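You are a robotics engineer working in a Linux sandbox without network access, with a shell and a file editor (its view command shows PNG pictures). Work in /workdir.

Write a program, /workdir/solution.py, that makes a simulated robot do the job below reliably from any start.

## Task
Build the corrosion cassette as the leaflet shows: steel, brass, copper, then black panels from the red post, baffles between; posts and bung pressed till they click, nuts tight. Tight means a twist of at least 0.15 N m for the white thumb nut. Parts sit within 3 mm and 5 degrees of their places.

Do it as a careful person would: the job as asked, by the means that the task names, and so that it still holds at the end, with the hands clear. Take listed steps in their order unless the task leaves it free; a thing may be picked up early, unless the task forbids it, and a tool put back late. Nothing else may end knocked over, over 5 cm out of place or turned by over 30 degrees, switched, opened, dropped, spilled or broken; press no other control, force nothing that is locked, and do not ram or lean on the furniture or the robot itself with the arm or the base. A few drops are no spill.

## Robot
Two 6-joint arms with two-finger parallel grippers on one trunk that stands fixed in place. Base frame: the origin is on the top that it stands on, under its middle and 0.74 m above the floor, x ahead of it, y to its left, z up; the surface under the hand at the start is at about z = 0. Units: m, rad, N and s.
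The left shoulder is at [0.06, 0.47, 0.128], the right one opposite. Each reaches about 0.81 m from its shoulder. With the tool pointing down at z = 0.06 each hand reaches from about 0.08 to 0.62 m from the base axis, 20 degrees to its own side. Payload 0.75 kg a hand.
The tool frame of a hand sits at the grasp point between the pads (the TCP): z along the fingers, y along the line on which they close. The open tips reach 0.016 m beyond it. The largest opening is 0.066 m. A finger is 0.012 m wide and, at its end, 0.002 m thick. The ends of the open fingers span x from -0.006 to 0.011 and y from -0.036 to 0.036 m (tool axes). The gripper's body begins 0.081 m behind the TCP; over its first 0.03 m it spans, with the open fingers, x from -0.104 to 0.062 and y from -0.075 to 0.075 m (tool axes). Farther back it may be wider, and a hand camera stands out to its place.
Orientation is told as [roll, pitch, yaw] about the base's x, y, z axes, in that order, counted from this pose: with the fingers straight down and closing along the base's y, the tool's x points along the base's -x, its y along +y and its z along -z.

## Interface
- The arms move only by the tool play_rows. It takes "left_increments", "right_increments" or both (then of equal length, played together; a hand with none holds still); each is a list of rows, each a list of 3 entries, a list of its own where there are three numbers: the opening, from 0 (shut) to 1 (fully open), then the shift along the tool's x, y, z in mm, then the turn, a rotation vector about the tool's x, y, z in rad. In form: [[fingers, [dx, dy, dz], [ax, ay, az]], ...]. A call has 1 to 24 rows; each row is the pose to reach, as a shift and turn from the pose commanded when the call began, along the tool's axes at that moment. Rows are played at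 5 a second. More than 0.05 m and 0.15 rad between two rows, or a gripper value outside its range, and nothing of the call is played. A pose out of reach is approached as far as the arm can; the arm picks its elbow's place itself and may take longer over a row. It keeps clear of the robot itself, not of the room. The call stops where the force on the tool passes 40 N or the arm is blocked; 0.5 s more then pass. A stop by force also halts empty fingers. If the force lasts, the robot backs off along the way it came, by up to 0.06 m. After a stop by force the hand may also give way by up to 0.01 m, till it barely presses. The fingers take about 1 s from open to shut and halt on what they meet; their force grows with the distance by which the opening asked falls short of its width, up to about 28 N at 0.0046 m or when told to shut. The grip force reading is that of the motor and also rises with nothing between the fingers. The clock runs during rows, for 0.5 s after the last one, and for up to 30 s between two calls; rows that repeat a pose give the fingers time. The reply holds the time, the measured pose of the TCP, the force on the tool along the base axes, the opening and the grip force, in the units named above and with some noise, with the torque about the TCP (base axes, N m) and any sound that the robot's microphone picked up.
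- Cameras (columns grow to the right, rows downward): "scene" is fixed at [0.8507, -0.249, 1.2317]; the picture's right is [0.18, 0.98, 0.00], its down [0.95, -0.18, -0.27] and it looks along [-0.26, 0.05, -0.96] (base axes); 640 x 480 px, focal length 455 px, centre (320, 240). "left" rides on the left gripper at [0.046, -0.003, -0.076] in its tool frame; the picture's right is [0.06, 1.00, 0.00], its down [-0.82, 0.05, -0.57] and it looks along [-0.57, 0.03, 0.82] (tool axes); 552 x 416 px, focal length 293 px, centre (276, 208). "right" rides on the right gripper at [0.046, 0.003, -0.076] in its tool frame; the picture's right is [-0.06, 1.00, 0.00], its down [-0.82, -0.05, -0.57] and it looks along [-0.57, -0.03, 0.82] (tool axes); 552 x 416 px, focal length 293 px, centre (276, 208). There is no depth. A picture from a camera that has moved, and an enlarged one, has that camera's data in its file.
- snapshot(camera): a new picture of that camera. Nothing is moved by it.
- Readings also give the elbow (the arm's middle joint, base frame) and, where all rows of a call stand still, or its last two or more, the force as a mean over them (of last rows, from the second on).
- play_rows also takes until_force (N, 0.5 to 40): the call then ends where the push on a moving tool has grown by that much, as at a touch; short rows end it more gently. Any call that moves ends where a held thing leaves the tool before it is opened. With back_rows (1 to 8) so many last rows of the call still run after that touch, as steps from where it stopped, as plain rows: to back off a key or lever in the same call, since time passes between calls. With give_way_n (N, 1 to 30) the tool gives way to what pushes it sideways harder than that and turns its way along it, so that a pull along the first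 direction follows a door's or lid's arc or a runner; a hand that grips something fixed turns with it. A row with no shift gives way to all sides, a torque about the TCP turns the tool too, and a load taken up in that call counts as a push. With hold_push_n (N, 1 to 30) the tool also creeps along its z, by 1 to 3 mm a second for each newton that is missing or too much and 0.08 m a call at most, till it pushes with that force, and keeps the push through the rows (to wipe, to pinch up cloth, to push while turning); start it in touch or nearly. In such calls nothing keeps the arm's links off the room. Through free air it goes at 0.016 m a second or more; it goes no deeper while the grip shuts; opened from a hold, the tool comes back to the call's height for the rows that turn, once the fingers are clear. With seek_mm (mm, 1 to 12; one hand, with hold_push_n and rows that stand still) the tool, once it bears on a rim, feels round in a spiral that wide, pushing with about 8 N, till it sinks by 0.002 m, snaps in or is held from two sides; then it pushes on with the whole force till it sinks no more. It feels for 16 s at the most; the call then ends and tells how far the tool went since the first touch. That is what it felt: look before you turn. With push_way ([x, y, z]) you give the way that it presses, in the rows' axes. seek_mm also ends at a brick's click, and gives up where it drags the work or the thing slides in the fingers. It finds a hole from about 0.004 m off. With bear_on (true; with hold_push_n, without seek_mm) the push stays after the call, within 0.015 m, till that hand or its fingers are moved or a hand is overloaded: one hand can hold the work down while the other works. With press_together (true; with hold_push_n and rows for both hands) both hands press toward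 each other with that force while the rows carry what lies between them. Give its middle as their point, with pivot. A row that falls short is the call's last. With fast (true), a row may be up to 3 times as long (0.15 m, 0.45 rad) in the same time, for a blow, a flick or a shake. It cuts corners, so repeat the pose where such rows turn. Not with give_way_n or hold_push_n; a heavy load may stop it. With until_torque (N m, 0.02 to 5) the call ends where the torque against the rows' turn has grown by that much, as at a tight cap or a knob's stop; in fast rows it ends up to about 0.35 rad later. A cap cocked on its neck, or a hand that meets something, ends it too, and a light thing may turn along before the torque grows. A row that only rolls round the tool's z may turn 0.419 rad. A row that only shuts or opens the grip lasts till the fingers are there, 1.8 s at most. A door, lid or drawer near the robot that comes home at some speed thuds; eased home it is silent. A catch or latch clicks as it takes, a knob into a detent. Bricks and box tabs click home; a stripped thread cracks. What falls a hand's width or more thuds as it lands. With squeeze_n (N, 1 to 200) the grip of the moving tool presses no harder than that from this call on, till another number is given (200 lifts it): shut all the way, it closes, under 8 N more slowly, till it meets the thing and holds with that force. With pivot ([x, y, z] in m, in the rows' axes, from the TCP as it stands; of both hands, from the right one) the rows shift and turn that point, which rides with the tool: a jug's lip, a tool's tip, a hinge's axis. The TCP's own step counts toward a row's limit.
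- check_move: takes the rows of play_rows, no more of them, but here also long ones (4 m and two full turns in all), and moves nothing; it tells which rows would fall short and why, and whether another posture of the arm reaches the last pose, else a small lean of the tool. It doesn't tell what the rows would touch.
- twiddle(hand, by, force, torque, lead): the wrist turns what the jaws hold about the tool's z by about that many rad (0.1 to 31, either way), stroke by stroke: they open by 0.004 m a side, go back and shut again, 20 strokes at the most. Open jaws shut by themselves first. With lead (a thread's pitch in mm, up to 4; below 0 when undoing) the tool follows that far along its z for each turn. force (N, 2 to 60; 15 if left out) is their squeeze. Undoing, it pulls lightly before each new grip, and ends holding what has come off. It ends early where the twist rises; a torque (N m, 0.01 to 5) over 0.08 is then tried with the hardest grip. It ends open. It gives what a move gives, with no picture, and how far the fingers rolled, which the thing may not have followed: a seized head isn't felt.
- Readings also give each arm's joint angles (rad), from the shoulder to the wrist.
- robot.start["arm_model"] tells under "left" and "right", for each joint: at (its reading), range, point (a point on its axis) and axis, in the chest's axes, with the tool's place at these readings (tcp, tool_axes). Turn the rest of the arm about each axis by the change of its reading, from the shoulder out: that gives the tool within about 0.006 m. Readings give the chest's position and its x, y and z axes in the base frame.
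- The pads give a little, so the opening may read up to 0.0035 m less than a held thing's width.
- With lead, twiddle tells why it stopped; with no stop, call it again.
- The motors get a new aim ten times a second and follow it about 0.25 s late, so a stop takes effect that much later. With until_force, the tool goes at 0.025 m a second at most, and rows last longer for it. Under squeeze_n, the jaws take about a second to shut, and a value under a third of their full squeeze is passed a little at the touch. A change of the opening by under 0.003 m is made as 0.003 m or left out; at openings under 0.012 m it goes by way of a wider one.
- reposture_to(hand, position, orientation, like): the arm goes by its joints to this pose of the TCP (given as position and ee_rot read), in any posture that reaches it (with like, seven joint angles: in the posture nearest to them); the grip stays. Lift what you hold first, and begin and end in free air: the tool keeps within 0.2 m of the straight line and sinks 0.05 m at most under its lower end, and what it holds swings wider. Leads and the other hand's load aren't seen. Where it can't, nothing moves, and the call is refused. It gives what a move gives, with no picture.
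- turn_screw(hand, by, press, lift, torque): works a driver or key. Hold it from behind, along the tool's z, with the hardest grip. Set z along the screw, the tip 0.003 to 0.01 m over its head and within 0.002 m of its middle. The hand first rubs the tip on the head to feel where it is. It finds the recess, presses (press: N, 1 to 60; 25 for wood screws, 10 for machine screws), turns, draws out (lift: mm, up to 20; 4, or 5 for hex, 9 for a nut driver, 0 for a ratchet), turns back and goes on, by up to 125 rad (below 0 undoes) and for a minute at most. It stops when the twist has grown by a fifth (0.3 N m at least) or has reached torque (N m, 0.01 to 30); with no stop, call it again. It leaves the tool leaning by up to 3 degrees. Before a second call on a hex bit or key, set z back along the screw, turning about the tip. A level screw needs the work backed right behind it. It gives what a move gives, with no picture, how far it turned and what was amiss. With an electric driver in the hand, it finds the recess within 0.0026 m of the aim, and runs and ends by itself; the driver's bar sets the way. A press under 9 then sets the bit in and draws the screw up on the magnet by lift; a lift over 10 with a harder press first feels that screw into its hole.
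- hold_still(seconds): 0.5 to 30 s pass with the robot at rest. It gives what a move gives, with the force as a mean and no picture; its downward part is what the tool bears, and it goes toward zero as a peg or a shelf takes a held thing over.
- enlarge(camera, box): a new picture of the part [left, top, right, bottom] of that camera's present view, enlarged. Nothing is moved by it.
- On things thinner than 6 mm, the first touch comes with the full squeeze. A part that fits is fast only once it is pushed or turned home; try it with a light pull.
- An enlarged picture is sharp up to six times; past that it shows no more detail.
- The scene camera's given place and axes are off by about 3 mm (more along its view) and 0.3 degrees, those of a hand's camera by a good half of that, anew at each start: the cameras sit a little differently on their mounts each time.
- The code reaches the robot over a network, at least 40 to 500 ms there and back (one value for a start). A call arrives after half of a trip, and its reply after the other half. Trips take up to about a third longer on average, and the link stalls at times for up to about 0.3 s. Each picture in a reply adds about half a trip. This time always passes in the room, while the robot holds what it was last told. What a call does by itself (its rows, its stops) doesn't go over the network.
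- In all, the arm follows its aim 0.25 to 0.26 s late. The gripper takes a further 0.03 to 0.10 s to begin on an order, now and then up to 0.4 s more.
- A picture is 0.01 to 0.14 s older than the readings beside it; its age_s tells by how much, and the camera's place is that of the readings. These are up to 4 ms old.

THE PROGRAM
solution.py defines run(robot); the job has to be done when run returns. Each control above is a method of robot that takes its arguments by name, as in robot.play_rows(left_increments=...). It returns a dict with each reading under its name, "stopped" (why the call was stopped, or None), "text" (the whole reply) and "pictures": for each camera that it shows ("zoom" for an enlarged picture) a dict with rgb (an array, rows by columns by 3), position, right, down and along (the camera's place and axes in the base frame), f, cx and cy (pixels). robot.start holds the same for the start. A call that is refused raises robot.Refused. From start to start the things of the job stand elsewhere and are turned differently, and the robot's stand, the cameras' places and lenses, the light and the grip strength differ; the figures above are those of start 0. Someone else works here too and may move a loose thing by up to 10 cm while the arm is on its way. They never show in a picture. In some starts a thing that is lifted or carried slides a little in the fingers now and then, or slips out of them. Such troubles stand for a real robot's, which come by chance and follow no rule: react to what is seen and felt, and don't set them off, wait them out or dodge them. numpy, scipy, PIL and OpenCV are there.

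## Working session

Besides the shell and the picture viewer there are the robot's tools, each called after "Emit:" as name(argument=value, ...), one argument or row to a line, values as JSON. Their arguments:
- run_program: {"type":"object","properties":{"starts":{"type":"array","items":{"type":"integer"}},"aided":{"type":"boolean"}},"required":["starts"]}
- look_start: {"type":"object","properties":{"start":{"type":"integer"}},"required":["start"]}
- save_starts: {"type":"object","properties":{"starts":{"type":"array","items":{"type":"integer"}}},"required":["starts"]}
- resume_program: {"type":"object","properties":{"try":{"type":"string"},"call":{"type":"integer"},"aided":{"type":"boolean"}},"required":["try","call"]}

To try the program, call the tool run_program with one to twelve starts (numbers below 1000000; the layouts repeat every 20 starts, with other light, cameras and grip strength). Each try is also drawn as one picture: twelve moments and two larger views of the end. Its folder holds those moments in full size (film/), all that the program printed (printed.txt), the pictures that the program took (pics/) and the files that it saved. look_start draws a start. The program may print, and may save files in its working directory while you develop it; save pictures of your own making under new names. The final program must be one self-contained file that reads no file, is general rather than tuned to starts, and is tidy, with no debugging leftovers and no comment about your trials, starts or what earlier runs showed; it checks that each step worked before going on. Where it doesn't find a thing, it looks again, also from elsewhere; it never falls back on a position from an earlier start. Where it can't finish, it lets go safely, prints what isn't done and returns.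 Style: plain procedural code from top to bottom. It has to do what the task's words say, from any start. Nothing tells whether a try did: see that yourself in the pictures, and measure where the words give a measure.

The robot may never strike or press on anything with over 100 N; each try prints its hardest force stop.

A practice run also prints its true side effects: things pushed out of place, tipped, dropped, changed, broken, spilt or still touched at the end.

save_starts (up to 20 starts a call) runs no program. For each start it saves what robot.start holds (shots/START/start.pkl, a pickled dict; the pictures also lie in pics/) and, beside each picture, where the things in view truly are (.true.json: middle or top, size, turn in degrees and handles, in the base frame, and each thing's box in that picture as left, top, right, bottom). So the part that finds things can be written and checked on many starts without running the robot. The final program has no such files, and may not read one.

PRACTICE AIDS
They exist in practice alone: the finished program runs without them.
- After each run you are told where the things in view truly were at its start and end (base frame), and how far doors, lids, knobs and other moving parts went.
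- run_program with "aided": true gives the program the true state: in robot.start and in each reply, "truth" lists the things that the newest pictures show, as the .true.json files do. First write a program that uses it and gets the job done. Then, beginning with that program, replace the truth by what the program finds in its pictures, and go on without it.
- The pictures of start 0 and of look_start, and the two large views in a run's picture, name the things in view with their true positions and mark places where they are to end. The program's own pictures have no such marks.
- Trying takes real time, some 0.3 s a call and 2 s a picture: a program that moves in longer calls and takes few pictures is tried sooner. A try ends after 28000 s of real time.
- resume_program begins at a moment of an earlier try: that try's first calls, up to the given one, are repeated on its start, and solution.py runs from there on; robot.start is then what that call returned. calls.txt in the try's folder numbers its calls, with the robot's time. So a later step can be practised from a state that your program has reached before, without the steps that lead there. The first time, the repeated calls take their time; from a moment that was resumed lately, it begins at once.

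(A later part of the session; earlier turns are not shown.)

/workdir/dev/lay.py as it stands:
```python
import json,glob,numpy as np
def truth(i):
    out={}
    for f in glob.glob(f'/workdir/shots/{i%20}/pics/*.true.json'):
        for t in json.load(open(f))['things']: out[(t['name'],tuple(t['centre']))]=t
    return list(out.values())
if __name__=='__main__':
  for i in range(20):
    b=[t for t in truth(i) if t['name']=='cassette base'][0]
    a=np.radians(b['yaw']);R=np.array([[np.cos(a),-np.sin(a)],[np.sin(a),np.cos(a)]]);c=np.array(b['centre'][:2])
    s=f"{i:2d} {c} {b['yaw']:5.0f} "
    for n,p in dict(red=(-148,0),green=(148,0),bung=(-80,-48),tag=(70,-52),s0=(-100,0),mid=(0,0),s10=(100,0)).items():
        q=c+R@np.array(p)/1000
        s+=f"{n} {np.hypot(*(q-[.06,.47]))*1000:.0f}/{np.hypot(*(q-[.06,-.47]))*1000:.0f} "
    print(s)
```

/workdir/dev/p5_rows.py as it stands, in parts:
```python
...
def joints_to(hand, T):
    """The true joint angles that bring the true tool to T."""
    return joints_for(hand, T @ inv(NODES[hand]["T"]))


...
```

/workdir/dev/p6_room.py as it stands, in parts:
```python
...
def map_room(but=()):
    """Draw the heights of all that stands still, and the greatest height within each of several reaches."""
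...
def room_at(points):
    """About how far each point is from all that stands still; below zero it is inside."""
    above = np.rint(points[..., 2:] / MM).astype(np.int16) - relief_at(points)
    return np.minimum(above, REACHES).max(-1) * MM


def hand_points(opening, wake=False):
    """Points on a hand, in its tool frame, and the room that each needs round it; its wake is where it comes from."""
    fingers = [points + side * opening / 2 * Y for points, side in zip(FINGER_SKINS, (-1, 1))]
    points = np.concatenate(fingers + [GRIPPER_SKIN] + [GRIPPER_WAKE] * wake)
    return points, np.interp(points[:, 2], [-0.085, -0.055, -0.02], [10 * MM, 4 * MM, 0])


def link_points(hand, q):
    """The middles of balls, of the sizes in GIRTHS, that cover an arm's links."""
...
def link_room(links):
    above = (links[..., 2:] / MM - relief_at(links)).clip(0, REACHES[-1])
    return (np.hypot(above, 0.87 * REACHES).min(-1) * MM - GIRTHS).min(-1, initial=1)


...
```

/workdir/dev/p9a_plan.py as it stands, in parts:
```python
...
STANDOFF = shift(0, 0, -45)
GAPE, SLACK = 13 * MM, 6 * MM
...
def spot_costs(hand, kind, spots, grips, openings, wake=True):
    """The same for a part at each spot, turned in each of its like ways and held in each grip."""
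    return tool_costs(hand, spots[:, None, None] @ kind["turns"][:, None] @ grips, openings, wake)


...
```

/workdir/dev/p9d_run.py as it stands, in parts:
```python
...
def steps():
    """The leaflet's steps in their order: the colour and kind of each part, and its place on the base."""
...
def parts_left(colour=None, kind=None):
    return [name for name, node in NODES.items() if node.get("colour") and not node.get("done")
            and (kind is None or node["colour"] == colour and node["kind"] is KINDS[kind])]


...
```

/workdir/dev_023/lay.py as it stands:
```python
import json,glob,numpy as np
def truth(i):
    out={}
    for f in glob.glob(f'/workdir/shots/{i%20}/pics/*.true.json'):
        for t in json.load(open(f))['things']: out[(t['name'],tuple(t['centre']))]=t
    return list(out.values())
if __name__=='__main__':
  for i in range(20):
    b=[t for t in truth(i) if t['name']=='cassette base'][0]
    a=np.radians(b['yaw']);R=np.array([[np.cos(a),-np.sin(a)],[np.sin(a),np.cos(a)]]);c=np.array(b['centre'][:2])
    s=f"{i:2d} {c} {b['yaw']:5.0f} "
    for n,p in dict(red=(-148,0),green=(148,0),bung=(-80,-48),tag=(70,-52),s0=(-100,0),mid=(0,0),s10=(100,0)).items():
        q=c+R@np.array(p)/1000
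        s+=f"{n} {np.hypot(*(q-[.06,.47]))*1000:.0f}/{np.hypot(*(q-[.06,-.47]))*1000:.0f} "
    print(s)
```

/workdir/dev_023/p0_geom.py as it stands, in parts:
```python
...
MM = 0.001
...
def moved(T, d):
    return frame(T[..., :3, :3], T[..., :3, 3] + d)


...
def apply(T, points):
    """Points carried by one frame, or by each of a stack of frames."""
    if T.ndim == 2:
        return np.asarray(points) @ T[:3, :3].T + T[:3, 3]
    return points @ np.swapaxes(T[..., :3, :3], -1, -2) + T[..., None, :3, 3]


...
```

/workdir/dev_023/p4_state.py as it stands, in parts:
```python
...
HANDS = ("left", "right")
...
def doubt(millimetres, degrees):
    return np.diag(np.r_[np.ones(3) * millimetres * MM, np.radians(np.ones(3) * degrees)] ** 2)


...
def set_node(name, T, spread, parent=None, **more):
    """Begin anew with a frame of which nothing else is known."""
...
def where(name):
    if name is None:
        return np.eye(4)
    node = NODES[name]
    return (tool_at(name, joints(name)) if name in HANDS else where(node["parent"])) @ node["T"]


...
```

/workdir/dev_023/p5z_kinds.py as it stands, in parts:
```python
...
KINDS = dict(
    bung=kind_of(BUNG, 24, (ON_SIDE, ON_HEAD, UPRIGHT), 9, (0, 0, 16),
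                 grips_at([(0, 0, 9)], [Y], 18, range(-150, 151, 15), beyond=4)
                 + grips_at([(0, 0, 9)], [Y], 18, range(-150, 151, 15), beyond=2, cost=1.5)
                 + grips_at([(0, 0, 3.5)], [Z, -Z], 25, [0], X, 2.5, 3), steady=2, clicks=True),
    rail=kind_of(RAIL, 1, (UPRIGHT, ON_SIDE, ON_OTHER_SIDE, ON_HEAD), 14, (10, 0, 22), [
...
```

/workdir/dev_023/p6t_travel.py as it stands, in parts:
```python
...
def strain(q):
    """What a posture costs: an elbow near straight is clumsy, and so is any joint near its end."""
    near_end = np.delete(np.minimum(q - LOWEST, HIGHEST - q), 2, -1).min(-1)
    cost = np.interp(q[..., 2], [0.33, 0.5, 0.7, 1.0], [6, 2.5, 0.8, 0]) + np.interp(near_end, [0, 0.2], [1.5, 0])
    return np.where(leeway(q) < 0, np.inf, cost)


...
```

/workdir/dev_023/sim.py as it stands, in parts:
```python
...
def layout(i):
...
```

```bash
cd /workdir/dev; cat p9c_nuts.py p9d_run.py sim.py e9.py go.py mk.sh
```

```text
# ---------------------------------------------------------------- running the nuts down

PITCH, THREAD, TIGHT = 1.25 * MM, 7 * MM, 0.22


def best_stroke(stud):
    """The hand, the grip and the first and last heading of the best long clockwise stroke round a stud."""
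    kind, headings, options = KINDS["nut"], np.arange(720, -1, -10), []
    for hand in HANDS:
        for grip, cost in zip(kind["grips"][kind["grips"][:, 2, 2] < -0.45], kind["costs"][kind["grips"][:, 2, 2] < -0.45]):
            tools = stud @ frame(about(Z, np.radians(headings))) @ grip
            costs = tool_costs(hand, tools, 0.04)
            smooth = np.abs(np.diff(joints_to(hand, tools), axis=0)).max(1) < 0.45
            options += [(costs[a:b + 1].max() + 2 * cost + 30 / (b - a), hand, grip, headings[a], headings[b])
                        for a in range(36) for b in range(a + 3, a + 19) if smooth[a:b].all()]
    cost, *stroke = min(options, key=lambda option: option[0])
    if not np.isfinite(cost):
        raise Trouble("no hand can turn the nut")
    return stroke


def round_nut(name, grip, heading, sink=0.0):
    return frame(where("base")[:3, :3] @ turn(Z, heading), where(name)[:3, 3] - sink * Z) @ grip


def sweep(hand, name, grip, first, last, sink=0.0, **options):
    """Carry a hand round the axis of a nut, from one heading to another."""
    count = int(abs(last - first) / 7.5) + 1
    shares = np.minimum(np.arange(1, count + 3) / count, 1)
    tools = np.array([round_nut(name, grip, first + s * (last - first), s * sink) for s in shares])
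    return play(hand, joints_to(hand, tools), **options)


def twist_taken(hand, name, grip, heading, squeeze):
    """The twist that a nut takes in a few small turns, less what the same turns read with open fingers."""
    readings = []
    for opening in (0.04, 0):
        settle(hand, round_nut(name, grip, heading), tries=3)
        set_fingers(hand, opening, squeeze)
        readings.append([])
        for done in range(0, 20, 4):
            sweep(hand, name, grip, heading - done, heading - done - 4, free=False)
            readings[-1].append(LINK["reply"][hand + "_wrist_torque"][2])
            if not opening and readings[1][-1] - np.median(readings[0]) > TIGHT + 0.06:
                break
    set_fingers(hand, 0.04)
    return max(readings[1]) - np.median(readings[0])


def screw_down(name, seat):
    """Turn a nut down its stud, stroke by stroke, till it takes the twist that is asked for.

    If it binds while it still stands high, it is cocked, and a stroke back frees it."""
    set_node(name, moved(seat, offset_of(name, seat)[0][2] * Z), doubt([0.3, 0.3, 1.5], 0.5), "base")
    map_room([name])
    hand, grip, first, last = best_stroke(where("base") @ moved(seat, 2 * MM * Z))
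    map_room()
    rest(OTHER[hand])
    ARM[hand]["opening"] = 0.04
    travel(hand, joints_to(hand, round_nut(name, grip, first) @ STANDOFF))
    resisted, tests, turned = False, 0, 0
    while turned < 2.2 * THREAD / PITCH * 360 and tests < 10:
        after_contact("base")
        loosen(name, doubt([0.05, 0.05, 0.4], 0.1))
        if look(hand, ["base", "keeper", name], apply(where(name), patch((-45, 45), (-45, 45), (0, 21))))[-1] is False:
            raise Trouble(f"the {name} is not on its stud")
        height = offset_of(name, seat)[0][2]
        start, end = (last, first) if resisted and height > 4 * MM else (first, last)
        if start == first and (resisted or height < -1 * MM):
            if twist_taken(hand, name, grip, first, min(24 + 2 * tests, 30)) > TIGHT:
                return back_off(hand)
            tests += resisted
        if start == last:
            sweep(hand, name, grip, first, last)
        settle(hand, round_nut(name, grip, start), 0.9 * MM, 4)
        set_fingers(hand, 0, 24)
        sink = PITCH * (start - end) / 360 + 0.5 * MM * (height > 5 * MM)
        stopped = sweep(hand, name, grip, start, end, sink, free=False, until_torque=TIGHT * (1 if start == first else 2))
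        resisted = bool(stopped) and start == first
        set_fingers(hand, 0.04)
        reached = first + 20 - (20 - heading((inv(round_nut(name, np.eye(4), first)) @ where(hand) @ inv(grip))[:3, 0])) % 360
        NODES[name]["T"] = moved(NODES[name]["T"], -min(max(height, 0), PITCH * (start - reached) / 360) * Z)
        turned += max(start - reached, 30)
        sweep(hand, name, grip, reached, first)
    back_off(hand)
    raise Trouble(f"the {name} does not come tight")


# ---------------------------------------------------------------- the job

def steps():
    """The leaflet's steps in their order: the colour and kind of each part, and its place on the base."""
    return ([("orange", "bung", shift(-80, -48, 18)), ("blue", "rail", shift(0, -24, 18)),
             ("blue", "rail", shift(0, 24, 18) @ frame(turn(Z, 180)))]
            + [(colour, "panel", shift(x, 0, 26)) for colour, x in zip(PANEL_ORDER, SLOTS)]
            + [("red", "post", shift(-148, 0, 18)), ("green", "post", shift(148, 0, 18)), ("grey", "keeper", shift(0, 0, 87))]
            + [("white", "nut", shift(x, 0, 99)) for x in (-148, 148)] + [("purple", "tag", shift(70, -52, 18))])


def parts_left(colour=None, kind=None):
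    return [name for name, node in NODES.items() if node.get("colour") and not node.get("done")
            and (kind is None or node["colour"] == colour and node["kind"] is KINDS[kind])]


def do_step(colour, kind, goal):
    names = [name for name in parts_left(colour, kind) if is_known(name)]
    if not names:
        raise Trouble(f"no {colour} {kind} is to be seen")
    name = bring(names, moved(goal, THREAD * Z) if kind == "nut" else goal)
    if kind == "nut":
        screw_down(name, goal)
    set_node(name, frame(NODES[name]["place"][:3, :3], goal[:3, 3]), doubt(0.3, 0.5), "base", fast=kind in ("rail", "post"), done=True)


def draw_back():
    """Bring both arms out of the work and to rest, with what they hold."""
    for hand in HANDS:
        if not ARM[hand]["holds"]:
            set_fingers(hand, max(ARM[hand]["opening"], ARM[hand]["width"] + SLACK))
    map_room()
    for hand in sorted(HANDS, key=lambda hand: bool(ARM[hand]["holds"])):
        if room_for(hand, joints(hand)[None])[0] < 10 * MM and not ARM[hand]["holds"]:
            back_off(hand)
        rest(hand)


def take_stock_again():
    """After a mishap, see what has moved and find it again."""
    draw_back()
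    view = survey()
    for name in FIXTURES:
        after_contact(name)
        NODES[name]["known"] = measure(name, crop(view, corners_of(name)), 0.5, may_have_slid(name)) is not False
    if not find_fixtures(view):
        raise Trouble("the base or a board cannot be seen")
    for name in parts_left():
        if NODES[name]["parent"] in HANDS:
            continue
        loose = NODES[name]["parent"] is None
        if is_known(name) and measure(name, crop(view, corners_of(name)), 0.6 if loose else 0.4) is False:
            NODES[name]["known"] = False
    for name in parts_left():
        if not is_known(name):
            NODES[name].pop("place", None)
            find_loose(name, view)


def let_go_safely():
    """Lay down what the hands still hold, and leave the arms clear of the work."""
    for hand in HANDS:
        name = ARM[hand]["holds"]
        if name:
            map_room()
            spots = free_spots(dict(NODES[name]["kind"], steady=3))
            spots = spots[:, None] @ NODES[name]["kind"]["turns"]
            cost, at = least(tool_costs(hand, tool_for(name, spots), NODES[name]["width"] + GAPE))
            if np.isfinite(cost):
                set_down(name, spots[at])
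    draw_back()


def run(robot):
    begin(robot)
    left, reason = steps(), None
    try:
        take_stock()
        mishaps = 0
        while left and mishaps < 7:
            try:
                if mishaps:
                    take_stock_again()
                do_step(*left[0])
                left, mishaps = left[1:], 0
            except (Trouble, robot.Refused) as trouble:
                reason, mishaps = trouble, mishaps + 1
                for name in parts_left(*left[0][:2]):
                    NODES[name]["misses"] = 0.7 * mishaps
        let_go_safely()
    except (Trouble, robot.Refused) as trouble:
        reason = trouble
    if left:
        print(f"Stopped, as {reason}. Not done:", ", ".join(f"{colour} {kind}" for colour, kind, _ in left))
    else:
        print("The cassette is built.")
# dry run of the planning on a layout: perfect arms, no pictures
exec(open('/workdir/dev/u.py').read())
from lay import truth
import time,traceback
VERB=0
def say(*a):
    if VERB or a[0]=='PLAN': OUT.append(a)
def teleport(hand,path,free=True,**o):
    ARM[hand]['q']=np.array(path[-1]);ARM[hand]['width']=max(ARM[hand]['opening'],NODES[ARM[hand]['holds']]['width'] if ARM[hand]['holds'] else 0)
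    if np.isnan(ARM[hand]['q']).any(): raise Exception('nan')
play=teleport
def set_fingers(hand,opening,**o):
    ARM[hand]['opening']=min(opening,FULL_OPENING);ARM[hand]['width']=ARM[hand]['opening'] if opening else WANT[0]
_ci=close_in;WANT=[0]
def close_in(hand,name,grip,width,*a,**k):
    WANT[0]=width;OUT.append(('PLAN',0,min(COST+[np.inf])));COST.clear();r=_ci(hand,name,grip,width,*a,**k);OUT.append(('g',hand[0],round(angle(where(hand)[:3,2],-Z)),round(joints(hand)[2],2)));return r
_lg=let_go
def let_go(hand,*a,**k):
    OUT.append(('p',hand[0],round(angle(where(hand)[:3,2],-Z)),round(joints(hand)[2],2)));_lg(hand,*a,**k)
look=lambda c,names,p:[True]*len(names)
picture_of=lambda *a,**k:None;measure=lambda *a,**k:True;rule_out_lookalikes=lambda *a:None
def bear_down(*a): LINK['clicks']+=1
def is_seated(n): return True
def screw_down(n,seat):
    map_room([n]);r=best_stroke(where('base')@moved(seat,2*MM*Z));OUT.append(('X',f"{r[0][0]}{angle(r[1][:3,2],-Z):.0f}/{r[2]-r[3]}"))
_bt=best_take
def best_take(*a):
    r=_bt(*a);COST.append(r[0]);return r
COST=[]
def layout(i):
    shot(i);tr=truth(i);g=lambda n:[t for t in tr if t['name']==n]
    tf=lambda t:frame(turn(Z,t['yaw']),np.r_[t['centre'][:2],0])
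    B=tf(g('cassette base')[0]);K=tf(g('keeper bar')[0]);K=K if K[0,0]>0 else K@frame(turn(Z,180));R=tf(g('purple lot tag')[0])@shift(-30,-152,0)
    for n,f,T in(('base',BASE,B),('rack',RACK,R),('board',BOARD,K),('leaflet',LEAFLET,frame(p=[B[0,3]-.16-.07*abs(B[0,0]),B[1,3]+.02,0]))): set_node(n,T,doubt(1,1),form=f,known=True)
    cols='white brass white - white black steel copper copper steel black brass'.split()
    for k,(x,y) in enumerate(RACK_SLOTS):
        if cols[k]!='-': add_part(f'panel {k}','panel',cols[k],'rack',shift(x,y,6))
    add_part('tag','tag','purple','rack',shift(30,152,6));add_part('keeper','keeper','grey','board',shift(0,0,14))
    for c,(x,y) in zip(('red','green'),CUPS): add_part(c+' post','post',c,'board',shift(x,y,20))
    r=np.random.default_rng(i)
    for k,t in enumerate(g('slotted rail')):
        T=tf(t);T=T@frame(turn(Z,180));add_part(f'rail {k+1}','rail','blue','base',inv(B)@moved(T,(t['centre'][2]-.011)*Z));attach(f'rail {k+1}',None)
    add_part('nut 1','nut','white','board',shift(6.5,52,6))
    P=LOOSE.get(i,((r.uniform(.3,.62),K[1,3]+r.uniform(.11,.16)),(K[0,3]+.16,K[1,3]+r.uniform(-.1,-.05))))
    for n,p,pose in(('nut 2',P[0],np.eye(4)),('bung',P[1],frame(turn(Z,r.uniform(0,360))@turn(X,90)))):
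        map_room();add_part(n,n.split()[0],'white' if 'nut' in n else 'orange','base',inv(B)@let_rest(KINDS[n.split()[0]],moved(pose,np.r_[p,0])[None])[0]);attach(n,None)
    for h in HANDS: ARM[h]['q']=resting_posture(h)
    map_room()
LOOSE={0:((.672,.262),(.700,.330)),1:((.519,.358),(.318,.329)),2:((.574,.076),(.612,-.103)),3:((.24,.293),(.622,.073)),4:((.642,.163),(.66,.264)),5:((.392,.519),(.658,.482)),6:((.621,.449),(.624,.268)),7:((.509,.474),(.626,.199)),8:((.451,.458),(.646,.066)),9:((.592,.476),(.431,.442))}
if __name__=='__main__':
  for i in map(int,sys.argv[1].split(',')):
    layout(i);t=time.time();line=f'L{i} '
    for k,st in enumerate(steps()):
        OUT=[];COST.clear()
        if len(sys.argv)>2 and st[1] not in sys.argv[2]:
            set_node(parts_left(*st[:2])[0],st[2],doubt(.3,.3),'base',done=True);continue
        try: do_step(*st)
        except Trouble as e:
            OUT.append(('X',e));n=[n for n in NODES if NODES[n].get('kind') is KINDS[st[1]] and NODES[n]['colour']==st[0] and not NODES[n].get('done')][0]
            set_node(n,st[2],doubt(.3,.3),'base',done=True)
            for h in HANDS: ARM[h].update(holds=None,q=resting_posture(h))
        c=[o[2] for o in OUT if o[0]=='PLAN'][:1]
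        line+=f"{st[1][:3]}[{c[0] if c else np.inf:.0f}]"+''.join(f"{o[1].upper() if o[0]=='g' else '>'}{o[2]}" +(f"b{o[3]:.1f}"[0:4].replace('b0','b') if o[3]<.65 else '') if o[0] in 'gp' else f"!{o[1]}!" if o[0]=='X' else '' for o in OUT)+' '
    print(line,round(time.time()-t),'s',flush=True)


def brief(x):
    if isinstance(x,np.ndarray): return ''
    if isinstance(x,(float,np.floating)): return round(float(x),4)
    return x if isinstance(x,(str,int,bool,range,type(None),np.bool_)) else ''
def wrap(fn,after=None):
    f=globals()[fn]
    def g(*a,**k):
        say('>',fn,*[brief(x) for x in a])
        try: r=f(*a,**k)
        except Trouble as e:
            if not getattr(e,'said',0): say('TROUBLE',e);e.said=1;print(len(LOG),'trouble:',e)
            raise
        if after: say('<',fn,brief(r),*after(r,*a))
        return r
    globals()[fn]=g
def offs(n,g):
    o,t=offset_of(n,g);return np.round(o*1e3,1),round(t,1)
def tilt(h): return f'tilt {angle(where(h)[:3,2],-Z):.0f} bend {joints(h)[2]:.2f}'
wrap('close_in',lambda r,h,n,g,w:(tilt(h),'w',ARM[h]['width']*1e3,np.round(step_of(inv(where(h))@where(n)@g)[:3]*1e3,1)))
wrap('hand_over');wrap('set_down');wrap('take_stock_again');wrap('screw_down');wrap('find_loose',lambda r,n,v:(np.round(where(n)[:3,3]*1e3),np.round(where(n)[:3,2],2)))
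wrap('lower',lambda r,n,g,a:(*offs(n,g),tilt(NODES[n]['parent'])))
wrap('insert',lambda r,n,g:offs(n,g));wrap('push_home',lambda r,n,f:offs(n,NODES[n]['place']))
wrap('bear_down',lambda r,h,p,f:(LINK['clicks'],));wrap('twist_taken',lambda r,*a:())
wrap('rule_out_lookalikes',lambda r,n,v:(np.round(where(n)[:3,3]*1e3),np.round(where(n)[:3,2],2),round(heading(where(n)[:3,0]))))
_bs=best_stroke
def best_stroke(s):
    r=_bs(s);say('stroke',r[0],round(angle(r[1][:3,2],-Z)),r[2],r[3]);return r
_sw=sweep
def sweep(hand,name,grip,first,last,*a,**k):
    r=_sw(hand,name,grip,first,last,*a,**k)
    if last<first: say('  sweep',first,last,LINK['reply'][hand+'_wrist_torque'][2],round(NODES[name]['T'][2,3]*1e3-99,1))
    return r
_do=do_step
def do_step(colour,kind,goal):
    k=[i for i,s in enumerate(ALL) if np.allclose(s[2],goal)][0]
    say('STEP',k,colour,kind,'t',LINK['reply']['time_s'],'real',round(time.time()-T0));snap_state(f'b{k}_{len(LOG)}');save_txt()
    _do(colour,kind,goal)
_again=take_stock_again
def take_stock_again():
    snap_state(f'm_{len(LOG)}');_again()
def save_txt(): open('log.txt','w').write('\n'.join(TXT)+'\n')
ALL=steps()
if TODO: steps=lambda:[ALL[k] for k in TODO]
if STATE:
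    begin=restore
    take_stock=(lambda:take_stock_again()) if MISHAP else lambda:None
_run=run
def run(robot):
    try: _run(robot)
    except Exception: print(traceback.format_exc()[-900:]);say(traceback.format_exc())
    finally:
        say('time',time.time()-T0)
        try:
            for k in range(3): picture_of('scene',apply(where('base'),patch((-170+k*110,-50+k*110),(-64,64),(0,120))))
        finally: save()
# usage: go.py 'TODO expr' [run state] [extra files]  -> builds ../solution.py ; prints the call to resume from
import sys,glob,pickle,base64,zlib,os
a=sys.argv[1:];todo=a.pop(0);extra=[x for x in a if x.endswith('.py')] or ['e9.py'];a=[x for x in a if not x.endswith('.py')];st=None
if a:
    f=sorted(glob.glob(f'/workdir/runs/{a[0]}*/{a[1]}*.pkl'))[0];b=open(f,'rb').read();st=base64.b64encode(zlib.compress(b)).decode()
    print('resume try',f.split('/')[3],'call',pickle.loads(b)['n'])
open('/workdir/dev/_cfg.py','w').write(f'\nSTATE={st!r}\nTODO={todo}\nMISHAP={bool(a) and a[1][0]=="m"}\n')
os.system('/workdir/dev/mk.sh _cfg.py dbg.py '+' '.join(extra))
#!/bin/bash
# usage: mk.sh extra files...  -> ../solution.py
cd /workdir/dev; cat $(ls p[0-9]*.py) "$@" > ../solution.py; python3 -m pyflakes ../solution.py 2>/dev/null | head; python3 -c "import ast;ast.parse(open('../solution.py').read())"
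```

```bash
cd /workdir/dev; cat p8_find.py
```

```text
# ---------------------------------------------------------------- finding things by their colours

TABLE = np.array([0.79, 0.765, 0.69])
COLOURS = dict(  # ranges of hue, saturation and value, once the table has been given its own colour
    red=(-12, 13, 0.4, 1, 0.2, 2), green=(105, 158, 0.2, 1, 0.15, 2), orange=(16, 38, 0.33, 1, 0.5, 2),
    blue=(200, 230, 0.28, 1, 0.2, 2), purple=(238, 310, 0.25, 1, 0.15, 2), teal=(165, 196, 0.24, 1, 0.25, 2),
    brass=(42, 66, 0.42, 1, 0.2, 2), copper=(10, 30, 0.45, 1, 0.1, 1), black=(0, 360, 0, 1, 0, 0.26),
    white=(0, 360, 0, 0.11, 0.6, 2), steel=(0, 360, 0, 0.3, 0.26, 0.72), grey=(0, 360, 0, 0.11, 0.2, 0.68),
    paper=(0, 360, 0, 0.07, 0.55, 2), table=(25, 70, 0.07, 0.25, 0.55, 2), dark=(0, 360, 0, 1, 0, 0.62))
WORK_AREA = np.array([(x, y, 0) for x in np.arange(0.2, 0.75, 0.02) for y in np.arange(-0.66, 0.67, 0.02)])


def survey():
    """The scene camera's view of the work area, put together from enlarged pictures."""
    zoom, tile = 3.2, np.array([200, 150])
    whole = take_picture("scene")
    rgb = cv2.resize(whole["rgb"], None, fx=zoom, fy=zoom, interpolation=cv2.INTER_CUBIC)
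    centre = (whole["centre"] + 0.5) * zoom - 0.5
    pixels = project(whole, WORK_AREA)
    pixels = pixels[inside(whole, pixels)]
    first = np.floor(pixels.min(0))
    for cell in np.unique((pixels - first) // (tile - 4), axis=0):
        part = take_picture("scene", first + cell * (tile - 4) + [0 * tile, tile])
        scale = zoom * whole["f"] / part["f"]
        warp = np.c_[scale * np.eye(2), centre - scale * part["centre"]]
        x0, y0, x1, y1 = np.r_[warp[:, 2], warp[:, 2] + scale * np.array(part["rgb"].shape[1::-1])].clip(0).astype(int)
        gain = rgb[y0:y1, x0:x1].mean((0, 1)) / part["rgb"].mean((0, 1))
        evened = (part["rgb"] * gain).clip(0, 255).astype(np.uint8)
        cv2.warpAffine(evened, warp, rgb.shape[1::-1], rgb, cv2.INTER_LINEAR, cv2.BORDER_TRANSPARENT)
    view = dict(whole, rgb=rgb, f=zoom * whole["f"], centre=centre)
    balance(view)
    return view


def balance(view):
    """Give a view its colours as hue, saturation and value, by the colour of the table in it."""
    points = WORK_AREA[inside(view, project(view, WORK_AREA)) & ((WORK_AREA - view["T"][:3, 3]) @ view["T"][:3, 2] > 0.05)]
    bare = ~hidden(points, view["T"][:3, 3], screens_for(view["camera"], ()), 5 * MM) & (points[:, 0] < 0.7)
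    colours = sample(view["rgb"], project(view, points[None, bare if bare.sum() > 10 else slice(None)]))[0]
    colours = colours[colours[:, 0] >= np.median(colours[:, 0]) * 0.85]
    white = np.median(colours, 0) / TABLE
    smooth = cv2.GaussianBlur(view["rgb"], (0, 0), 0.8)
    view["hsv"] = cv2.cvtColor((smooth / white).astype(np.float32), cv2.COLOR_RGB2HSV)
    view["masks"], view["scale"] = {}, view["f"] * MM / view["T"][2, 3] * -view["T"][2, 2]


def stands_out(view):
    """Where a view differs from its surroundings in tint or brightness."""
    small = cv2.resize(view["rgb"], None, fx=0.25, fy=0.25, interpolation=cv2.INTER_AREA)
    around = cv2.resize(cv2.medianBlur(small, 2 * int(view["f"] * 8 * MM) + 1), view["rgb"].shape[1::-1])
    red, green, blue = cv2.split(cv2.GaussianBlur(tone_of(view["rgb"]) - tone_of(around), (0, 0), 1.2))
    return (np.abs(blue - red) > 0.035) | (np.abs(green) > 0.13)


def mask_of(view, colour, blur=0):
    """Where a view shows a colour, blurred by about so many millimetres."""
    masks = view["masks"]
    if (colour, 0) not in masks:
        h0, h1, s0, s1, v0, v1 = COLOURS[colour]
        h, s, v = cv2.split(view["hsv"])
        mask = ((h - h0) % 360 <= h1 - h0) & (s >= s0) & (s <= s1) & (v >= v0) & (v <= v1)
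        masks[colour, 0] = (mask & stands_out(view) if colour in ("white", "steel", "grey") else mask).astype(np.float32)
    if (colour, blur) not in masks:
        masks[colour, blur] = cv2.GaussianBlur(masks[colour, 0], (0, 0), view["scale"] * blur)
    return masks[colour, blur]


def crop(view, points):
    """The part of a large view round these points."""
    pixels = project(refresh(view), points)
    x0, y0 = np.clip(pixels.min(0) - 80, 0, np.array(view["rgb"].shape[1::-1]) - 20).astype(int)
    x1, y1 = np.maximum(pixels.max(0) + 80, [x0 + 20, y0 + 20]).astype(int)
    rgb = view["rgb"][y0:y1, x0:x1]
    return dict(view, rgb=rgb, tone=tone_of(rgb), blurred={}, centre=view["centre"] - [x0, y0])


def likeness(view, pattern, frames, blur=0.7):
    """How well a pattern of (points, colour, weight) matches the view at each frame; at most one."""
    total = 0
    for points, colour, weight in pattern:
        pixels = project(view, apply(frames, points))
        total = total + weight * (sample(mask_of(view, colour, blur), pixels)[..., 0] * inside(view, pixels, 0)).mean(-1)
    return total / sum(weight for _, _, weight in pattern if weight > 0)


def hunt(view, colour, points, rate, pose, size, rest=None):
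    """Search the work area for the frames that rate best, with some of the points on the colour. Best first."""
    rows, columns = np.nonzero(mask_of(view, colour)[::2, ::2] > 0.5)
    pixels = np.c_[columns, rows] * 2
    pixels = pixels[(np.abs(on_level(view, pixels, 0.01) - WORK_AREA.mean(0)) < [0.34, 0.72, 1]).all(1)]
    if not len(pixels):
        return []
    count = min(8000, 1000 + 3 * len(pixels))
    frames = frame(about(Z, RANDOM.uniform(0, 2 * np.pi, count))) @ pose
    anchors = apply(frames, points[RANDOM.integers(len(points), size=count), None])[:, 0]
    pixels = pixels[RANDOM.integers(len(pixels), size=count)]
    for _ in range(3 if rest else 1):
        frames[:, :2, 3] = (on_level(view, pixels, anchors[:, 2:] + frames[:, 2:3, 3]) - anchors)[:, :2]
        frames = rest(frames) if rest else frames
    for step, keep in ((0, 200), (16, 120), (12, 80), (10, 60), (8, 40), (6, 30), (5, 30), (4, 30), (3, 30), (2, 30), (1, 30)):
        tries = np.repeat(frames[:, None], 20 if step else 1, 1)
        noise = RANDOM.normal(size=tries.shape[:2] + (3,)) * step * MM * RANDOM.choice([0.3, 1], tries.shape[:2] + (3,))
        noise[:, 0] = 0
        tries[..., :3, :3] = about(Z, noise[..., 2] / size) @ tries[..., :3, :3]
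        tries[..., :2, 3] += noise[..., :2]
        tries = rest(tries) if rest else tries
        scores = rate(tries.reshape(-1, 4, 4), 0.7 if 0 < step < 4 else 2 if 0 < step < 8 else min(6, round(size * 150))).reshape(tries.shape[:2])
        frames, scores = tries[np.arange(len(tries)), scores.argmax(1)], scores.max(1)
        order = np.argsort(-scores)
        cells = np.c_[frames[order, :2, 3] // max(0.7 * size, 0.025), np.rint(frames[order, :2, :2].reshape(-1, 4) * 1.2)]
        order = order[np.sort(np.unique(cells, axis=0, return_index=True)[1])][:keep]
        frames, scores = frames[order], scores[order]
    return list(zip(frames, scores))


def patch(xs, ys, zs):
    return np.array([(x, y, z) for x in xs for y in ys for z in zs]) * MM


def set_fixture(name, form, view, pattern, size):
    """Find one of the large things that stand flat on the table; of its likely places the edges decide."""
    hits, fits = hunt(view, pattern[0][1], pattern[0][0], lambda T, blur: likeness(view, pattern, T, blur), np.eye(4), size), []
    middle = form["bounds"][0].mean(0) * [1, 1, 0]
    for T in [T @ frame(turn(Z, spin), middle) @ frame(p=-middle) for T, _ in hits[:3] for spin in (0, 180)]:
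        T, _, share, _ = fit([crop(view, apply(T, form["corners"]))], [(form, np.eye(4))], T,
                             upright_doubt(T, [5, 5, 0.1], [0.02, 0.02, 2]), things([name]))
        fits.append((likeness(view, pattern, T[None])[0] + 0.5 * share, T))
    score, T = max(fits + [(0.55, np.eye(4))], key=lambda pair: pair[0])
    set_node(name, T, upright_doubt(T, [8, 8, 0.15], [0.03, 0.03, 2]), form=form)
    NODES[name]["known"] = score > 0.55 and bool(measure(name, crop(view, corners_of(name)), 0.35))
    return NODES[name]["known"]


def find_fixtures(view):
    """Find the base by its rings, the two boards by their colours and the leaflet by its paper."""
    base = [(ring_points(13.4, 18, -148) * MM, "red", 1), (ring_points(13.4, 18, 148) * MM, "green", 1),
            (ring_points(9.4, 18, -80, -48) * MM, "orange", 1), (patch(range(-120, 121, 30), (-55, 0, 55), [18]), "table", -1)]
    rim = np.r_[patch((-88, 88), range(-120, 190, 20), [6]), patch(range(-80, 81, 20), (188,), [6])]
    beyond = np.r_[patch((-104, 104), range(-120, 190, 20), [0]), patch(range(-80, 81, 20), (-146, 204), [0])]
    rack = [(rim, "teal", 2), (beyond, "teal", -2), (patch((18, 30, 42), [152], (30, 42)), "purple", 0.7),
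            (patch(range(-75, -10, 15), (135, 155, 175), [6]), "teal", 1), (patch((-63, -21, 21, 63), (-85, -65), [55]), "teal", -1)]
    board = [(patch([x], [y], range(28, 85, 6)), colour, 1) for (x, y), colour in zip(CUPS, ("red", "green"))]
    board += [(patch(range(-135, 136, 15), (-6, 6), [26]), "table", -1), (patch(range(-135, 136, 15), (-6, 6), [26]), "blue", -1)]
    border = np.r_[patch([0], (-205, 205), range(10, 290, 20)), patch([0], range(-200, 201, 20), (6, 292))]
    beyond = np.r_[patch([0], (-220, 220), range(10, 200, 20)), patch([0], range(-200, 201, 20), (-14,))]
    leaflet = [(apply(SHEET, border), "paper", 2), (apply(SHEET, beyond), "table", 1),
               (apply(SHEET, patch([0], range(45, 190, 20), (25, 40, 55))), "dark", 1)]
    wanted = (("base", BASE, base, 0.15), ("rack", RACK, rack, 0.15), ("board", BOARD, board, 0.1), ("leaflet", LEAFLET, leaflet, 0.2))
    return all([is_known(name) or set_fixture(name, form, view, pattern, size) for name, form, pattern, size in wanted])


def is_known(name):
    return NODES.get(name, {}).get("known", False)


def add_part(name, kind, colour, parent=None, T=np.eye(4), spread=doubt(1, 1)):
    set_node(name, T, spread, parent, kind=KINDS[kind], form=KINDS[kind]["form"], colour=colour, known=bool(parent))


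def let_rest(kind, frames):
    """Lower or raise frames of a part until it rests on what is there."""
    points = apply(frames, kind["hull"])
    return moved(frames, (relief_at(points)[..., 0] * MM - points[..., 2]).max(-1)[..., None] * Z)


def without_known(view, colour):
    """The view with a colour wiped where the leaflet, an arm or a known thing of that colour stands."""
    mask = mask_of(view, colour).copy()
    names = [name for name, node in NODES.items() if is_known(name) and (node.get("colour") == colour or name == "leaflet")]
    covers = [(NODES[name]["form"], where(name)) for name in names] + arm_things("left") + arm_things("right")
    outlines = [apply(T, body["corners"]) for form, T in covers for body in form["solids"]]
    for ring, x, y in (("red", -148, 0), ("green", 148, 0), ("orange", -80, -48)):
        if ring == colour:
            outlines.append(apply(where("base"), ring_points(17 if y == 0 else 12, 18, x, y) * MM))
    for corners in outlines:
        hull = cv2.convexHull(np.rint(project(view, corners)).astype(np.int32))
        cv2.fillConvexPoly(mask, hull, 0)
        cv2.polylines(mask, [hull], True, 0, 5)
    return dict(view, masks={(colour, 0): mask})


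def fills_outline(view, colour, points, frames, blur=0.7):
    """How well a colour fills the outline of a body at each frame, and stops there."""
    pixels = project(view, apply(frames, points))
    ways = ring_points(1, 0, n=20)[:, :2]
    rim = np.take_along_axis(pixels, (pixels @ ways.T).argmax(1)[..., None], 1)
    rim = np.concatenate([rim, (rim + np.roll(rim, 1, 1)) / 2], 1)
    out = np.r_[ways, unit(ways + np.roll(ways, 1, 0))] * MM * view["f"] / np.linalg.norm(
        frames[:, None, :3, 3:] - view["T"][:3, 3:], axis=2)
    body, within, beyond = (sample(mask_of(view, colour, blur), p)[..., 0].mean(1)
                            for p in (pixels, rim - 1.5 * out, rim + (1.5 + blur) * out))
    return (body + within) / 2 - 1.2 * beyond


def likely_frames(name, view):
    """Where a part may lie, in any of its ways, best first. Its colour tells where to look, its edges decide."""
    kind, colour = NODES[name]["kind"], NODES[name]["colour"]
    wiped, hits, fits = without_known(refresh(view), colour), [], []
    for pose in kind["rests"]:
        found = hunt(wiped, colour, kind["hull"], lambda T, blur: fills_outline(wiped, colour, kind["hull"], T, blur), pose,
                     kind["size"], lambda T: let_rest(kind, T))
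        spots = np.array([apply(T, kind["middle"]) for T, _ in found])
        hits += [hit for k, hit in enumerate(found) if (np.linalg.norm(spots[:k] - spots[k], axis=1) > 0.03).all()][:4]
    for T, score in hits:
        middle, part = apply(T, kind["middle"]), crop(view, apply(T, kind["hull"]))
        for spin in (0, 180) if score > max(0.2, max(score for _, score in hits) - 0.25) else ():
            guess = frame(turn(Z, spin), middle) @ moved(T, -middle)
            spread = upright_doubt(guess, [2, 2, 1.5], np.degrees(np.array([1.5, 1.5, 3]) * MM / kind["size"]).clip(1, 7))
            guess, _, share, count = fit([part], [(kind["form"], np.eye(4))], guess, spread, things(), most=900)
            fits.append((fills_outline(wiped, colour, kind["hull"], guess[None])[0], count * (share - 0.55), count, guess, spread))
    longest = max([entry[2] for entry in fits] + [1])
    return [entry[3:] for entry in sorted(fits, key=lambda entry: -entry[0] - 1.5 * entry[1] / longest)]


def find_loose(name, view):
    """Search the whole work area for a part, and check the find in an enlarged picture."""
    NODES[name]["known"] = False
    map_room()
    for guess, spread in likely_frames(name, view)[:2]:
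        set_node(name, inv(where("scene lens")) @ guess, spread, "scene lens")
        if measure(name, picture_of("scene", corners_of(name)), 0.6, doubt(8, 3)):
            attach(name, None)
            NODES[name]["known"] = True
            break
    return NODES[name]["known"]


PANEL_LOOKS = dict(steel=(170, 0.2, 0.33), brass=(54, 0.68, 0.47), copper=(20, 0.78, 0.22), black=(174, 0.17, 0.11),
                   white=(75, 0.08, 0.72))
PANEL_ORDER = ("steel", "steel", "white", "brass", "brass", "white", "copper", "copper", "white", "black", "black")


def colour_code(hsv):
    hue, saturation, value = np.moveaxis(np.asarray(hsv, float), -1, 0)
    return np.stack([saturation * np.cos(np.radians(hue)) / 0.14, saturation * np.sin(np.radians(hue)) / 0.14,
                     np.log(value + 0.02) / 0.33], -1)


def note_colour(name, view):
    """Keep the colour that a panel shows in a view, and whether its edges are there."""
    eye, T = refresh(view)["T"][:3, 3], where(name)
    points = apply(T, patch([1.5 * np.sign(apply(inv(T), eye)[0])], range(-20, 21, 5), range(25, 56, 5)))
    points = points[inside(view, project(view, points)) & ~hidden(points, eye, screens_for(view["camera"], [name]), 2 * MM)]
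    if len(points) > 5:
        x, y = np.rint(project(view, points)).astype(int).T
        weight = len(points) * (unit(eye - T[:3, 3]) @ T[:3, 0]) ** 2 + 0.01
        NODES[name]["looks"].append((np.median(colour_code(view["hsv"][y, x]), 0), weight))
    found = try_fit(name, crop(view, corners_of(name)))
    NODES[name]["shares"].append((found["share"], found["count"] + 0.01))


def sort_panels(view):
    """Give the kit's eleven colours to the slots of the rack that match them best; one slot is empty."""
    names = [f"panel {k}" for k in range(len(RACK_SLOTS))]
    costs = np.zeros((len(names), len(names)))
    for row, name in zip(costs, names):
        note_colour(name, view)
        code, there = (np.average([value for value, _ in notes], 0, [weight for _, weight in notes])
                       for notes in (NODES[name]["looks"], NODES[name]["shares"]))
        row[:-1] = [np.linalg.norm(code - colour_code(PANEL_LOOKS[colour])) ** 1.5 for colour in PANEL_ORDER]
        row[-1] = 40 * there
    for name, column in zip(names, linear_sum_assignment(costs)[1]):
        NODES[name].update(colour=(*PANEL_ORDER, None)[column], known=column < len(PANEL_ORDER))


def find_parts(view):
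    """Note the parts that stand in their holders, and search for those that lie loose."""
    leaning = doubt([0.4, 1.5, 0.1], [0.5, 1.5, 0.7])
    for k, (x, y) in enumerate(RACK_SLOTS):
        add_part(f"panel {k}", "panel", None, "rack", shift(x, y, 6), leaning)
        NODES[f"panel {k}"].update(looks=[(np.zeros(3), 1e-6)], shares=[])
    sort_panels(view)
    add_part("tag", "tag", "purple", "rack", shift(30, 152, 6), doubt([0.7, 0.4, 0.1], [1.5, 0.5, 0.7]))
    add_part("keeper", "keeper", "grey", "board", shift(0, 0, 14), doubt([1.5, 1.5, 0.2], [0.3, 0.1, 0.5]))
    for colour, (x, y) in zip(("red", "green"), CUPS):
        add_part(colour + " post", "post", colour, "board", shift(x, y, 20), doubt([0.5, 0.5, 0.2], [1, 1, 3]))
    for name in ("keeper", "red post", "green post", "tag"):
        NODES[name]["known"] = measure(name, crop(view, corners_of(name)), 0.45) is not False
    for name, colour in (("rail 1", "blue"), ("rail 2", "blue"), ("nut 1", "white"), ("nut 2", "white"), ("bung", "orange")):
        add_part(name, name.split()[0], colour)
        find_loose(name, view)


def get_bearings(hand):
    """A few looks from different sides tell how an arm truly stands against its readings."""
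    own, sure = ("board" if hand == "left" else "rack"), False
    learn_lens(hand)
    for name, azimuth in (("base", 130), (own, 70), (own, 250), ("base", 60), (own, 0), ("base", 180)):
        way = turn(Z, SIDE[hand] * azimuth) @ unit([1, 0, 1.1])
        plate = apply(where(name), NODES[name]["form"]["solids"][0]["corners"]) + 0.01 * Z
        plate = (plate + plate.mean(0)) / 2
        if not aim_camera(hand, [plate], 0.28, lambda ways: 6 * (1 - ways @ way), list(NODES)):
            continue
        view = take_picture(hand)
        if not sure:
            parts = [(form, inv(where("base")) @ T) for form, T in things(["leaflet"])]
            found = try_fit("base", view, parts=parts, screens=finger_things(hand))
            if found["share"] < 0.55 or found["count"] < 100:
                continue
            believe(found, doubt(1.5, 0.5))
        sure = any([measure(other, view) for other in ("base", own, "keeper", "rail 1", "rail 2") if is_known(other)])
        if sure and name == "rack":
            balance(view)
            sort_panels(view)
    return sure


def take_stock():
    """Move both arms out of the view, find everything, and let each arm get its bearings."""
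    for hand in HANDS:
        lifted = joints(hand) + [0, -0.25, 0.1, 0, 0, 0]
        play(hand, in_rows(hand, np.array([joints(hand), lifted, resting_posture(hand)])))
    for _ in range(3):
        view = survey()
        if find_fixtures(view):
            break
    else:
        raise Trouble("the base, the boards or the leaflet cannot be seen")
    find_parts(view)
    map_room()
    for hand in HANDS:
        if not (get_bearings(hand) or get_bearings(hand)):
            raise Trouble(f"the {hand} camera does not show the work")
        rest(hand)
```

```bash
cd /workdir/dev; cat > t33.py <<'EOF'
import sys
src=open('sim.py').read().split("if __name__=='__main__':")[0]
exec(src)
for i in map(int,sys.argv[1].split(',')):
    layout(i)
    for k,st in enumerate(steps()[:-1]):
        set_node(parts_left(*st[:2])[0],st[2],doubt(.3,.3),'base',done=True)
    goal=steps()[-1][2];kind=KINDS['tag'];map_room(['tag'])
    G=moved(where('base')@goal,kind['drop']*Z)
    print('L',i,'goal',np.round(G[:3,3],3),'tag',np.round(where('tag')[:3,3],3))
    for hand in HANDS:
        put=spot_costs(hand,kind,G[None],kind['grips'],kind['widths']+SLACK,False).min((0,1))
        pick=spot_costs(hand,kind,where('tag')[None],kind['grips'],kind['widths']+GAPE).min((0,1))
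        st=strain(joints_to(hand,G@kind['grips']))
        print(hand,'put finite',np.isfinite(put).sum(),'pick finite',np.isfinite(pick).sum(),'reach',np.isfinite(st).sum())
        rows=[]
        for g in np.flatnonzero(np.isfinite(st)):
            T=G@kind['grips'][g]
            pts,needs=hand_points(kind['widths'][g]+SLACK)
            r=room_at(apply(T,pts))-needs; r2=np.maximum(r,r/(1+0.26*needs/MM));k=r2.argmin()
            near=[strain(joints_to(hand,n)) for n in (moved(T,0.04*Z),T@STANDOFF)]
            rows.append((r2[k],g,np.round(kind['grips'][g][:3,3]*1e3),np.round(kind['grips'][g][:3,2],2),np.round(kind['grips'][g][:3,1],2),round(r[k]*1e3,1),np.round(pts[k]*1e3),round(float(st[g]),1),np.round(near,1),round(float(link_room(link_points(hand,joints_to(hand,T))))*1e3),put[g].round(1),pick[g].round(1)))
        for r in sorted(rows,key=lambda r:-r[0])[:10]: print('  ',round(r[0]*1e3,1),*r[1:])
EOF
python3 t33.py 0,8
```

```text
L 0 goal [0.55 0.05 0.03] tag [ 0.4  -0.27  0.01]
left put finite 0 pick finite 0 reach 44
   2.8 125 [17.  0. 51.] [-0.5   0.   -0.87] [ 0. -1.  0.] 2.8 [ 26. -32. -56.] 4.9 [inf 4.8] 45 inf inf
   1.6 102 [ 9.  0. 48.] [-0.5   0.   -0.87] [0. 1. 0.] 1.6 [-19.  32. -77.] 6.2 [inf 5.6] 45 inf inf
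   0.8 120 [22.  0. 48.] [-0.5   0.   -0.87] [0. 1. 0.] 0.8 [-27.  32. -56.] 3.9 [inf 3.8] 45 inf inf
   -0.1 69 [14.  0. 45.] [-0.5   0.   -0.87] [ 0. -1.  0.] -0.4 [ 18. -32. -77.] 5.0 [inf 4.6] 45 inf inf
   -0.6 34 [ 8.  0. 42.] [-0.5   0.   -0.87] [0. 1. 0.] -1.9 [-19.  58. -80.] 6.1 [inf 5.3] 45 inf inf
   -1.1 60 [20.  0. 42.] [-0.5   0.   -0.87] [0. 1. 0.] -3.4 [-19.  32. -77.] 3.9 [inf 3.7] 45 inf inf
   -1.7 66 [21.  0. 40.] [-0.97  0.   -0.26] [ 0. -1.  0.] -5.4 [ -5. -43. -77.] 0.3 [0.3 0.1] 45 inf inf
   -2.3 121 [25.  0. 45.] [-0.71  0.   -0.71] [0. 1. 0.] -7.4 [ -5.  59. -77.] 0.8 [1.4 0.7] 45 inf inf
   -2.3 122 [26.  0. 42.] [-0.87  0.   -0.5 ] [0. 1. 0.] -7.4 [ 18.  50. -77.] 0.4 [0.5 0.2] 45 inf inf
   -2.4 16 [-7.  0. 44.] [-0.71  0.   -0.71] [ 0. -1.  0.] -8.2 [ 18. -50. -81.] 1.8 [2.6 1.2] 45 inf inf
right put finite 0 pick finite 88 reach 22
   -3.9 78 [-23.   0.  47.] [ 0.87  0.   -0.5 ] [0. 1. 0.] -12.4 [ 18.  50. -77.] 1.4 [1.7 0.4] 23 inf 0.0
   -3.9 114 [ 3.  0. 47.] [ 0.87  0.   -0.5 ] [0. 1. 0.] -12.4 [ 18.  50. -77.] 4.8 [6.  0.8] 20 inf 0.0
   -5.8 96 [-10.   0.  47.] [ 0.87  0.   -0.5 ] [0. 1. 0.] -12.2 [ 26.  32. -56.] 2.5 [2.8 0.6] 21 inf 0.0
   -7.2 95 [-26.   0.  42.] [ 0.87  0.   -0.5 ] [ 0. -1.  0.] -26.0 [-104.  -24.  -94.] 1.2 [1.4 0.4] 18 inf 9.6
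   -7.2 113 [-13.   0.  42.] [ 0.87  0.   -0.5 ] [ 0. -1.  0.] -26.0 [-104.  -24.  -94.] 2.3 [2.4 0.5] 17 inf 9.6
   -7.2 131 [-0.  0. 42.] [ 0.87  0.   -0.5 ] [ 0. -1.  0.] -26.0 [-104.  -24.  -94.] 4.0 [4.9 0.7] 16 inf 9.6
   -8.6 23 [-22.   0.  37.] [ 0.87  0.   -0.5 ] [ 0. -1.  0.] -31.0 [-104.  -24.  -94.] 1.5 [1.6 0.4] 14 inf inf
   -8.6 75 [ 2.  0. 37.] [ 0.87  0.   -0.5 ] [ 0. -1.  0.] -31.0 [-104.  -24.  -94.] 4.4 [5.3 0.7] 12 inf inf
   -11.6 2 [-19.   0.  43.] [ 0.87  0.   -0.5 ] [0. 1. 0.] -19.7 [ 23.  31. -44.] 1.7 [1.9 0.5] 18 inf 0.0
   -13.7 49 [-10.   0.  37.] [ 0.87  0.   -0.5 ] [ 0. -1.  0.] -21.1 [-16. -30. -38.] 2.6 [2.6 0.6] 12 inf inf
L 8 goal [0.56 0.05 0.03] tag [ 0.39 -0.28  0.01]
left put finite 0 pick finite 0 reach 38
   -1.7 66 [21.  0. 40.] [-0.97  0.   -0.26] [ 0. -1.  0.] -5.4 [ -5. -43. -77.] 0.5 [0.4 0.1] 45 inf inf
   -2.3 121 [25.  0. 45.] [-0.71  0.   -0.71] [0. 1. 0.] -7.4 [ -5.  59. -77.] 1.4 [2.1 0.9] 45 inf inf
   -2.3 122 [26.  0. 42.] [-0.87  0.   -0.5 ] [0. 1. 0.] -7.4 [ 18.  50. -77.] 0.6 [0.7 0.3] 45 inf inf
   -2.4 16 [-7.  0. 44.] [-0.71  0.   -0.71] [ 0. -1.  0.] -8.2 [ 18. -50. -81.] 3.7 [6.  1.9] 45 inf inf
   -2.7 88 [-6.  0. 50.] [-0.71  0.   -0.71] [ 0. -1.  0.] -9.2 [ 18. -50. -81.] 3.7 [6.1 2. ] 45 inf inf
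   -3.0 106 [ 7.  0. 50.] [-0.71  0.   -0.71] [ 0. -1.  0.] -10.2 [ 18. -50. -81.] 2.2 [3.9 1.5] 45 inf inf
   -3.0 124 [20.  0. 50.] [-0.71  0.   -0.71] [ 0. -1.  0.] -10.2 [ 18. -50. -81.] 1.7 [2.4 1.1] 45 inf inf
   -3.9 61 [21.  0. 40.] [-0.71  0.   -0.71] [0. 1. 0.] -12.4 [ -5.  59. -77.] 1.5 [2.2 0.9] 45 inf inf
   -3.9 62 [22.  0. 37.] [-0.87  0.   -0.5 ] [0. 1. 0.] -12.4 [ 18.  50. -77.] 0.6 [0.7 0.3] 45 inf inf
   -4.2 123 [23.  0. 47.] [-0.87  0.   -0.5 ] [ 0. -1.  0.] -13.4 [ -5. -59. -77.] 0.6 [0.7 0.4] 45 inf inf
right put finite 0 pick finite 104 reach 5
   -3.9 78 [-23.   0.  47.] [ 0.87  0.   -0.5 ] [0. 1. 0.] -12.4 [ 18.  50. -77.] 6.9 [inf 1.5] 17 inf 0.0
   -7.2 95 [-26.   0.  42.] [ 0.87  0.   -0.5 ] [ 0. -1.  0.] -26.0 [-104.  -24.  -94.] 6.1 [inf 1.3] 13 inf 9.6
   -8.6 23 [-22.   0.  37.] [ 0.87  0.   -0.5 ] [ 0. -1.  0.] -31.0 [-104.  -24.  -94.] 7.0 [inf 1.5] 7 inf inf
   -20.3 24 [-22.   0.  35.] [ 0.97  0.   -0.26] [ 0. -1.  0.] -73.0 [-117.  -24. -117.] 3.6 [3.1 0.9] -27 inf inf
   -20.4 1 [-21.   0.  40.] [ 0.97  0.   -0.26] [0. 1. 0.] -34.7 [ 23.  31. -44.] 3.6 [3.2 0.9] -26 inf inf
```

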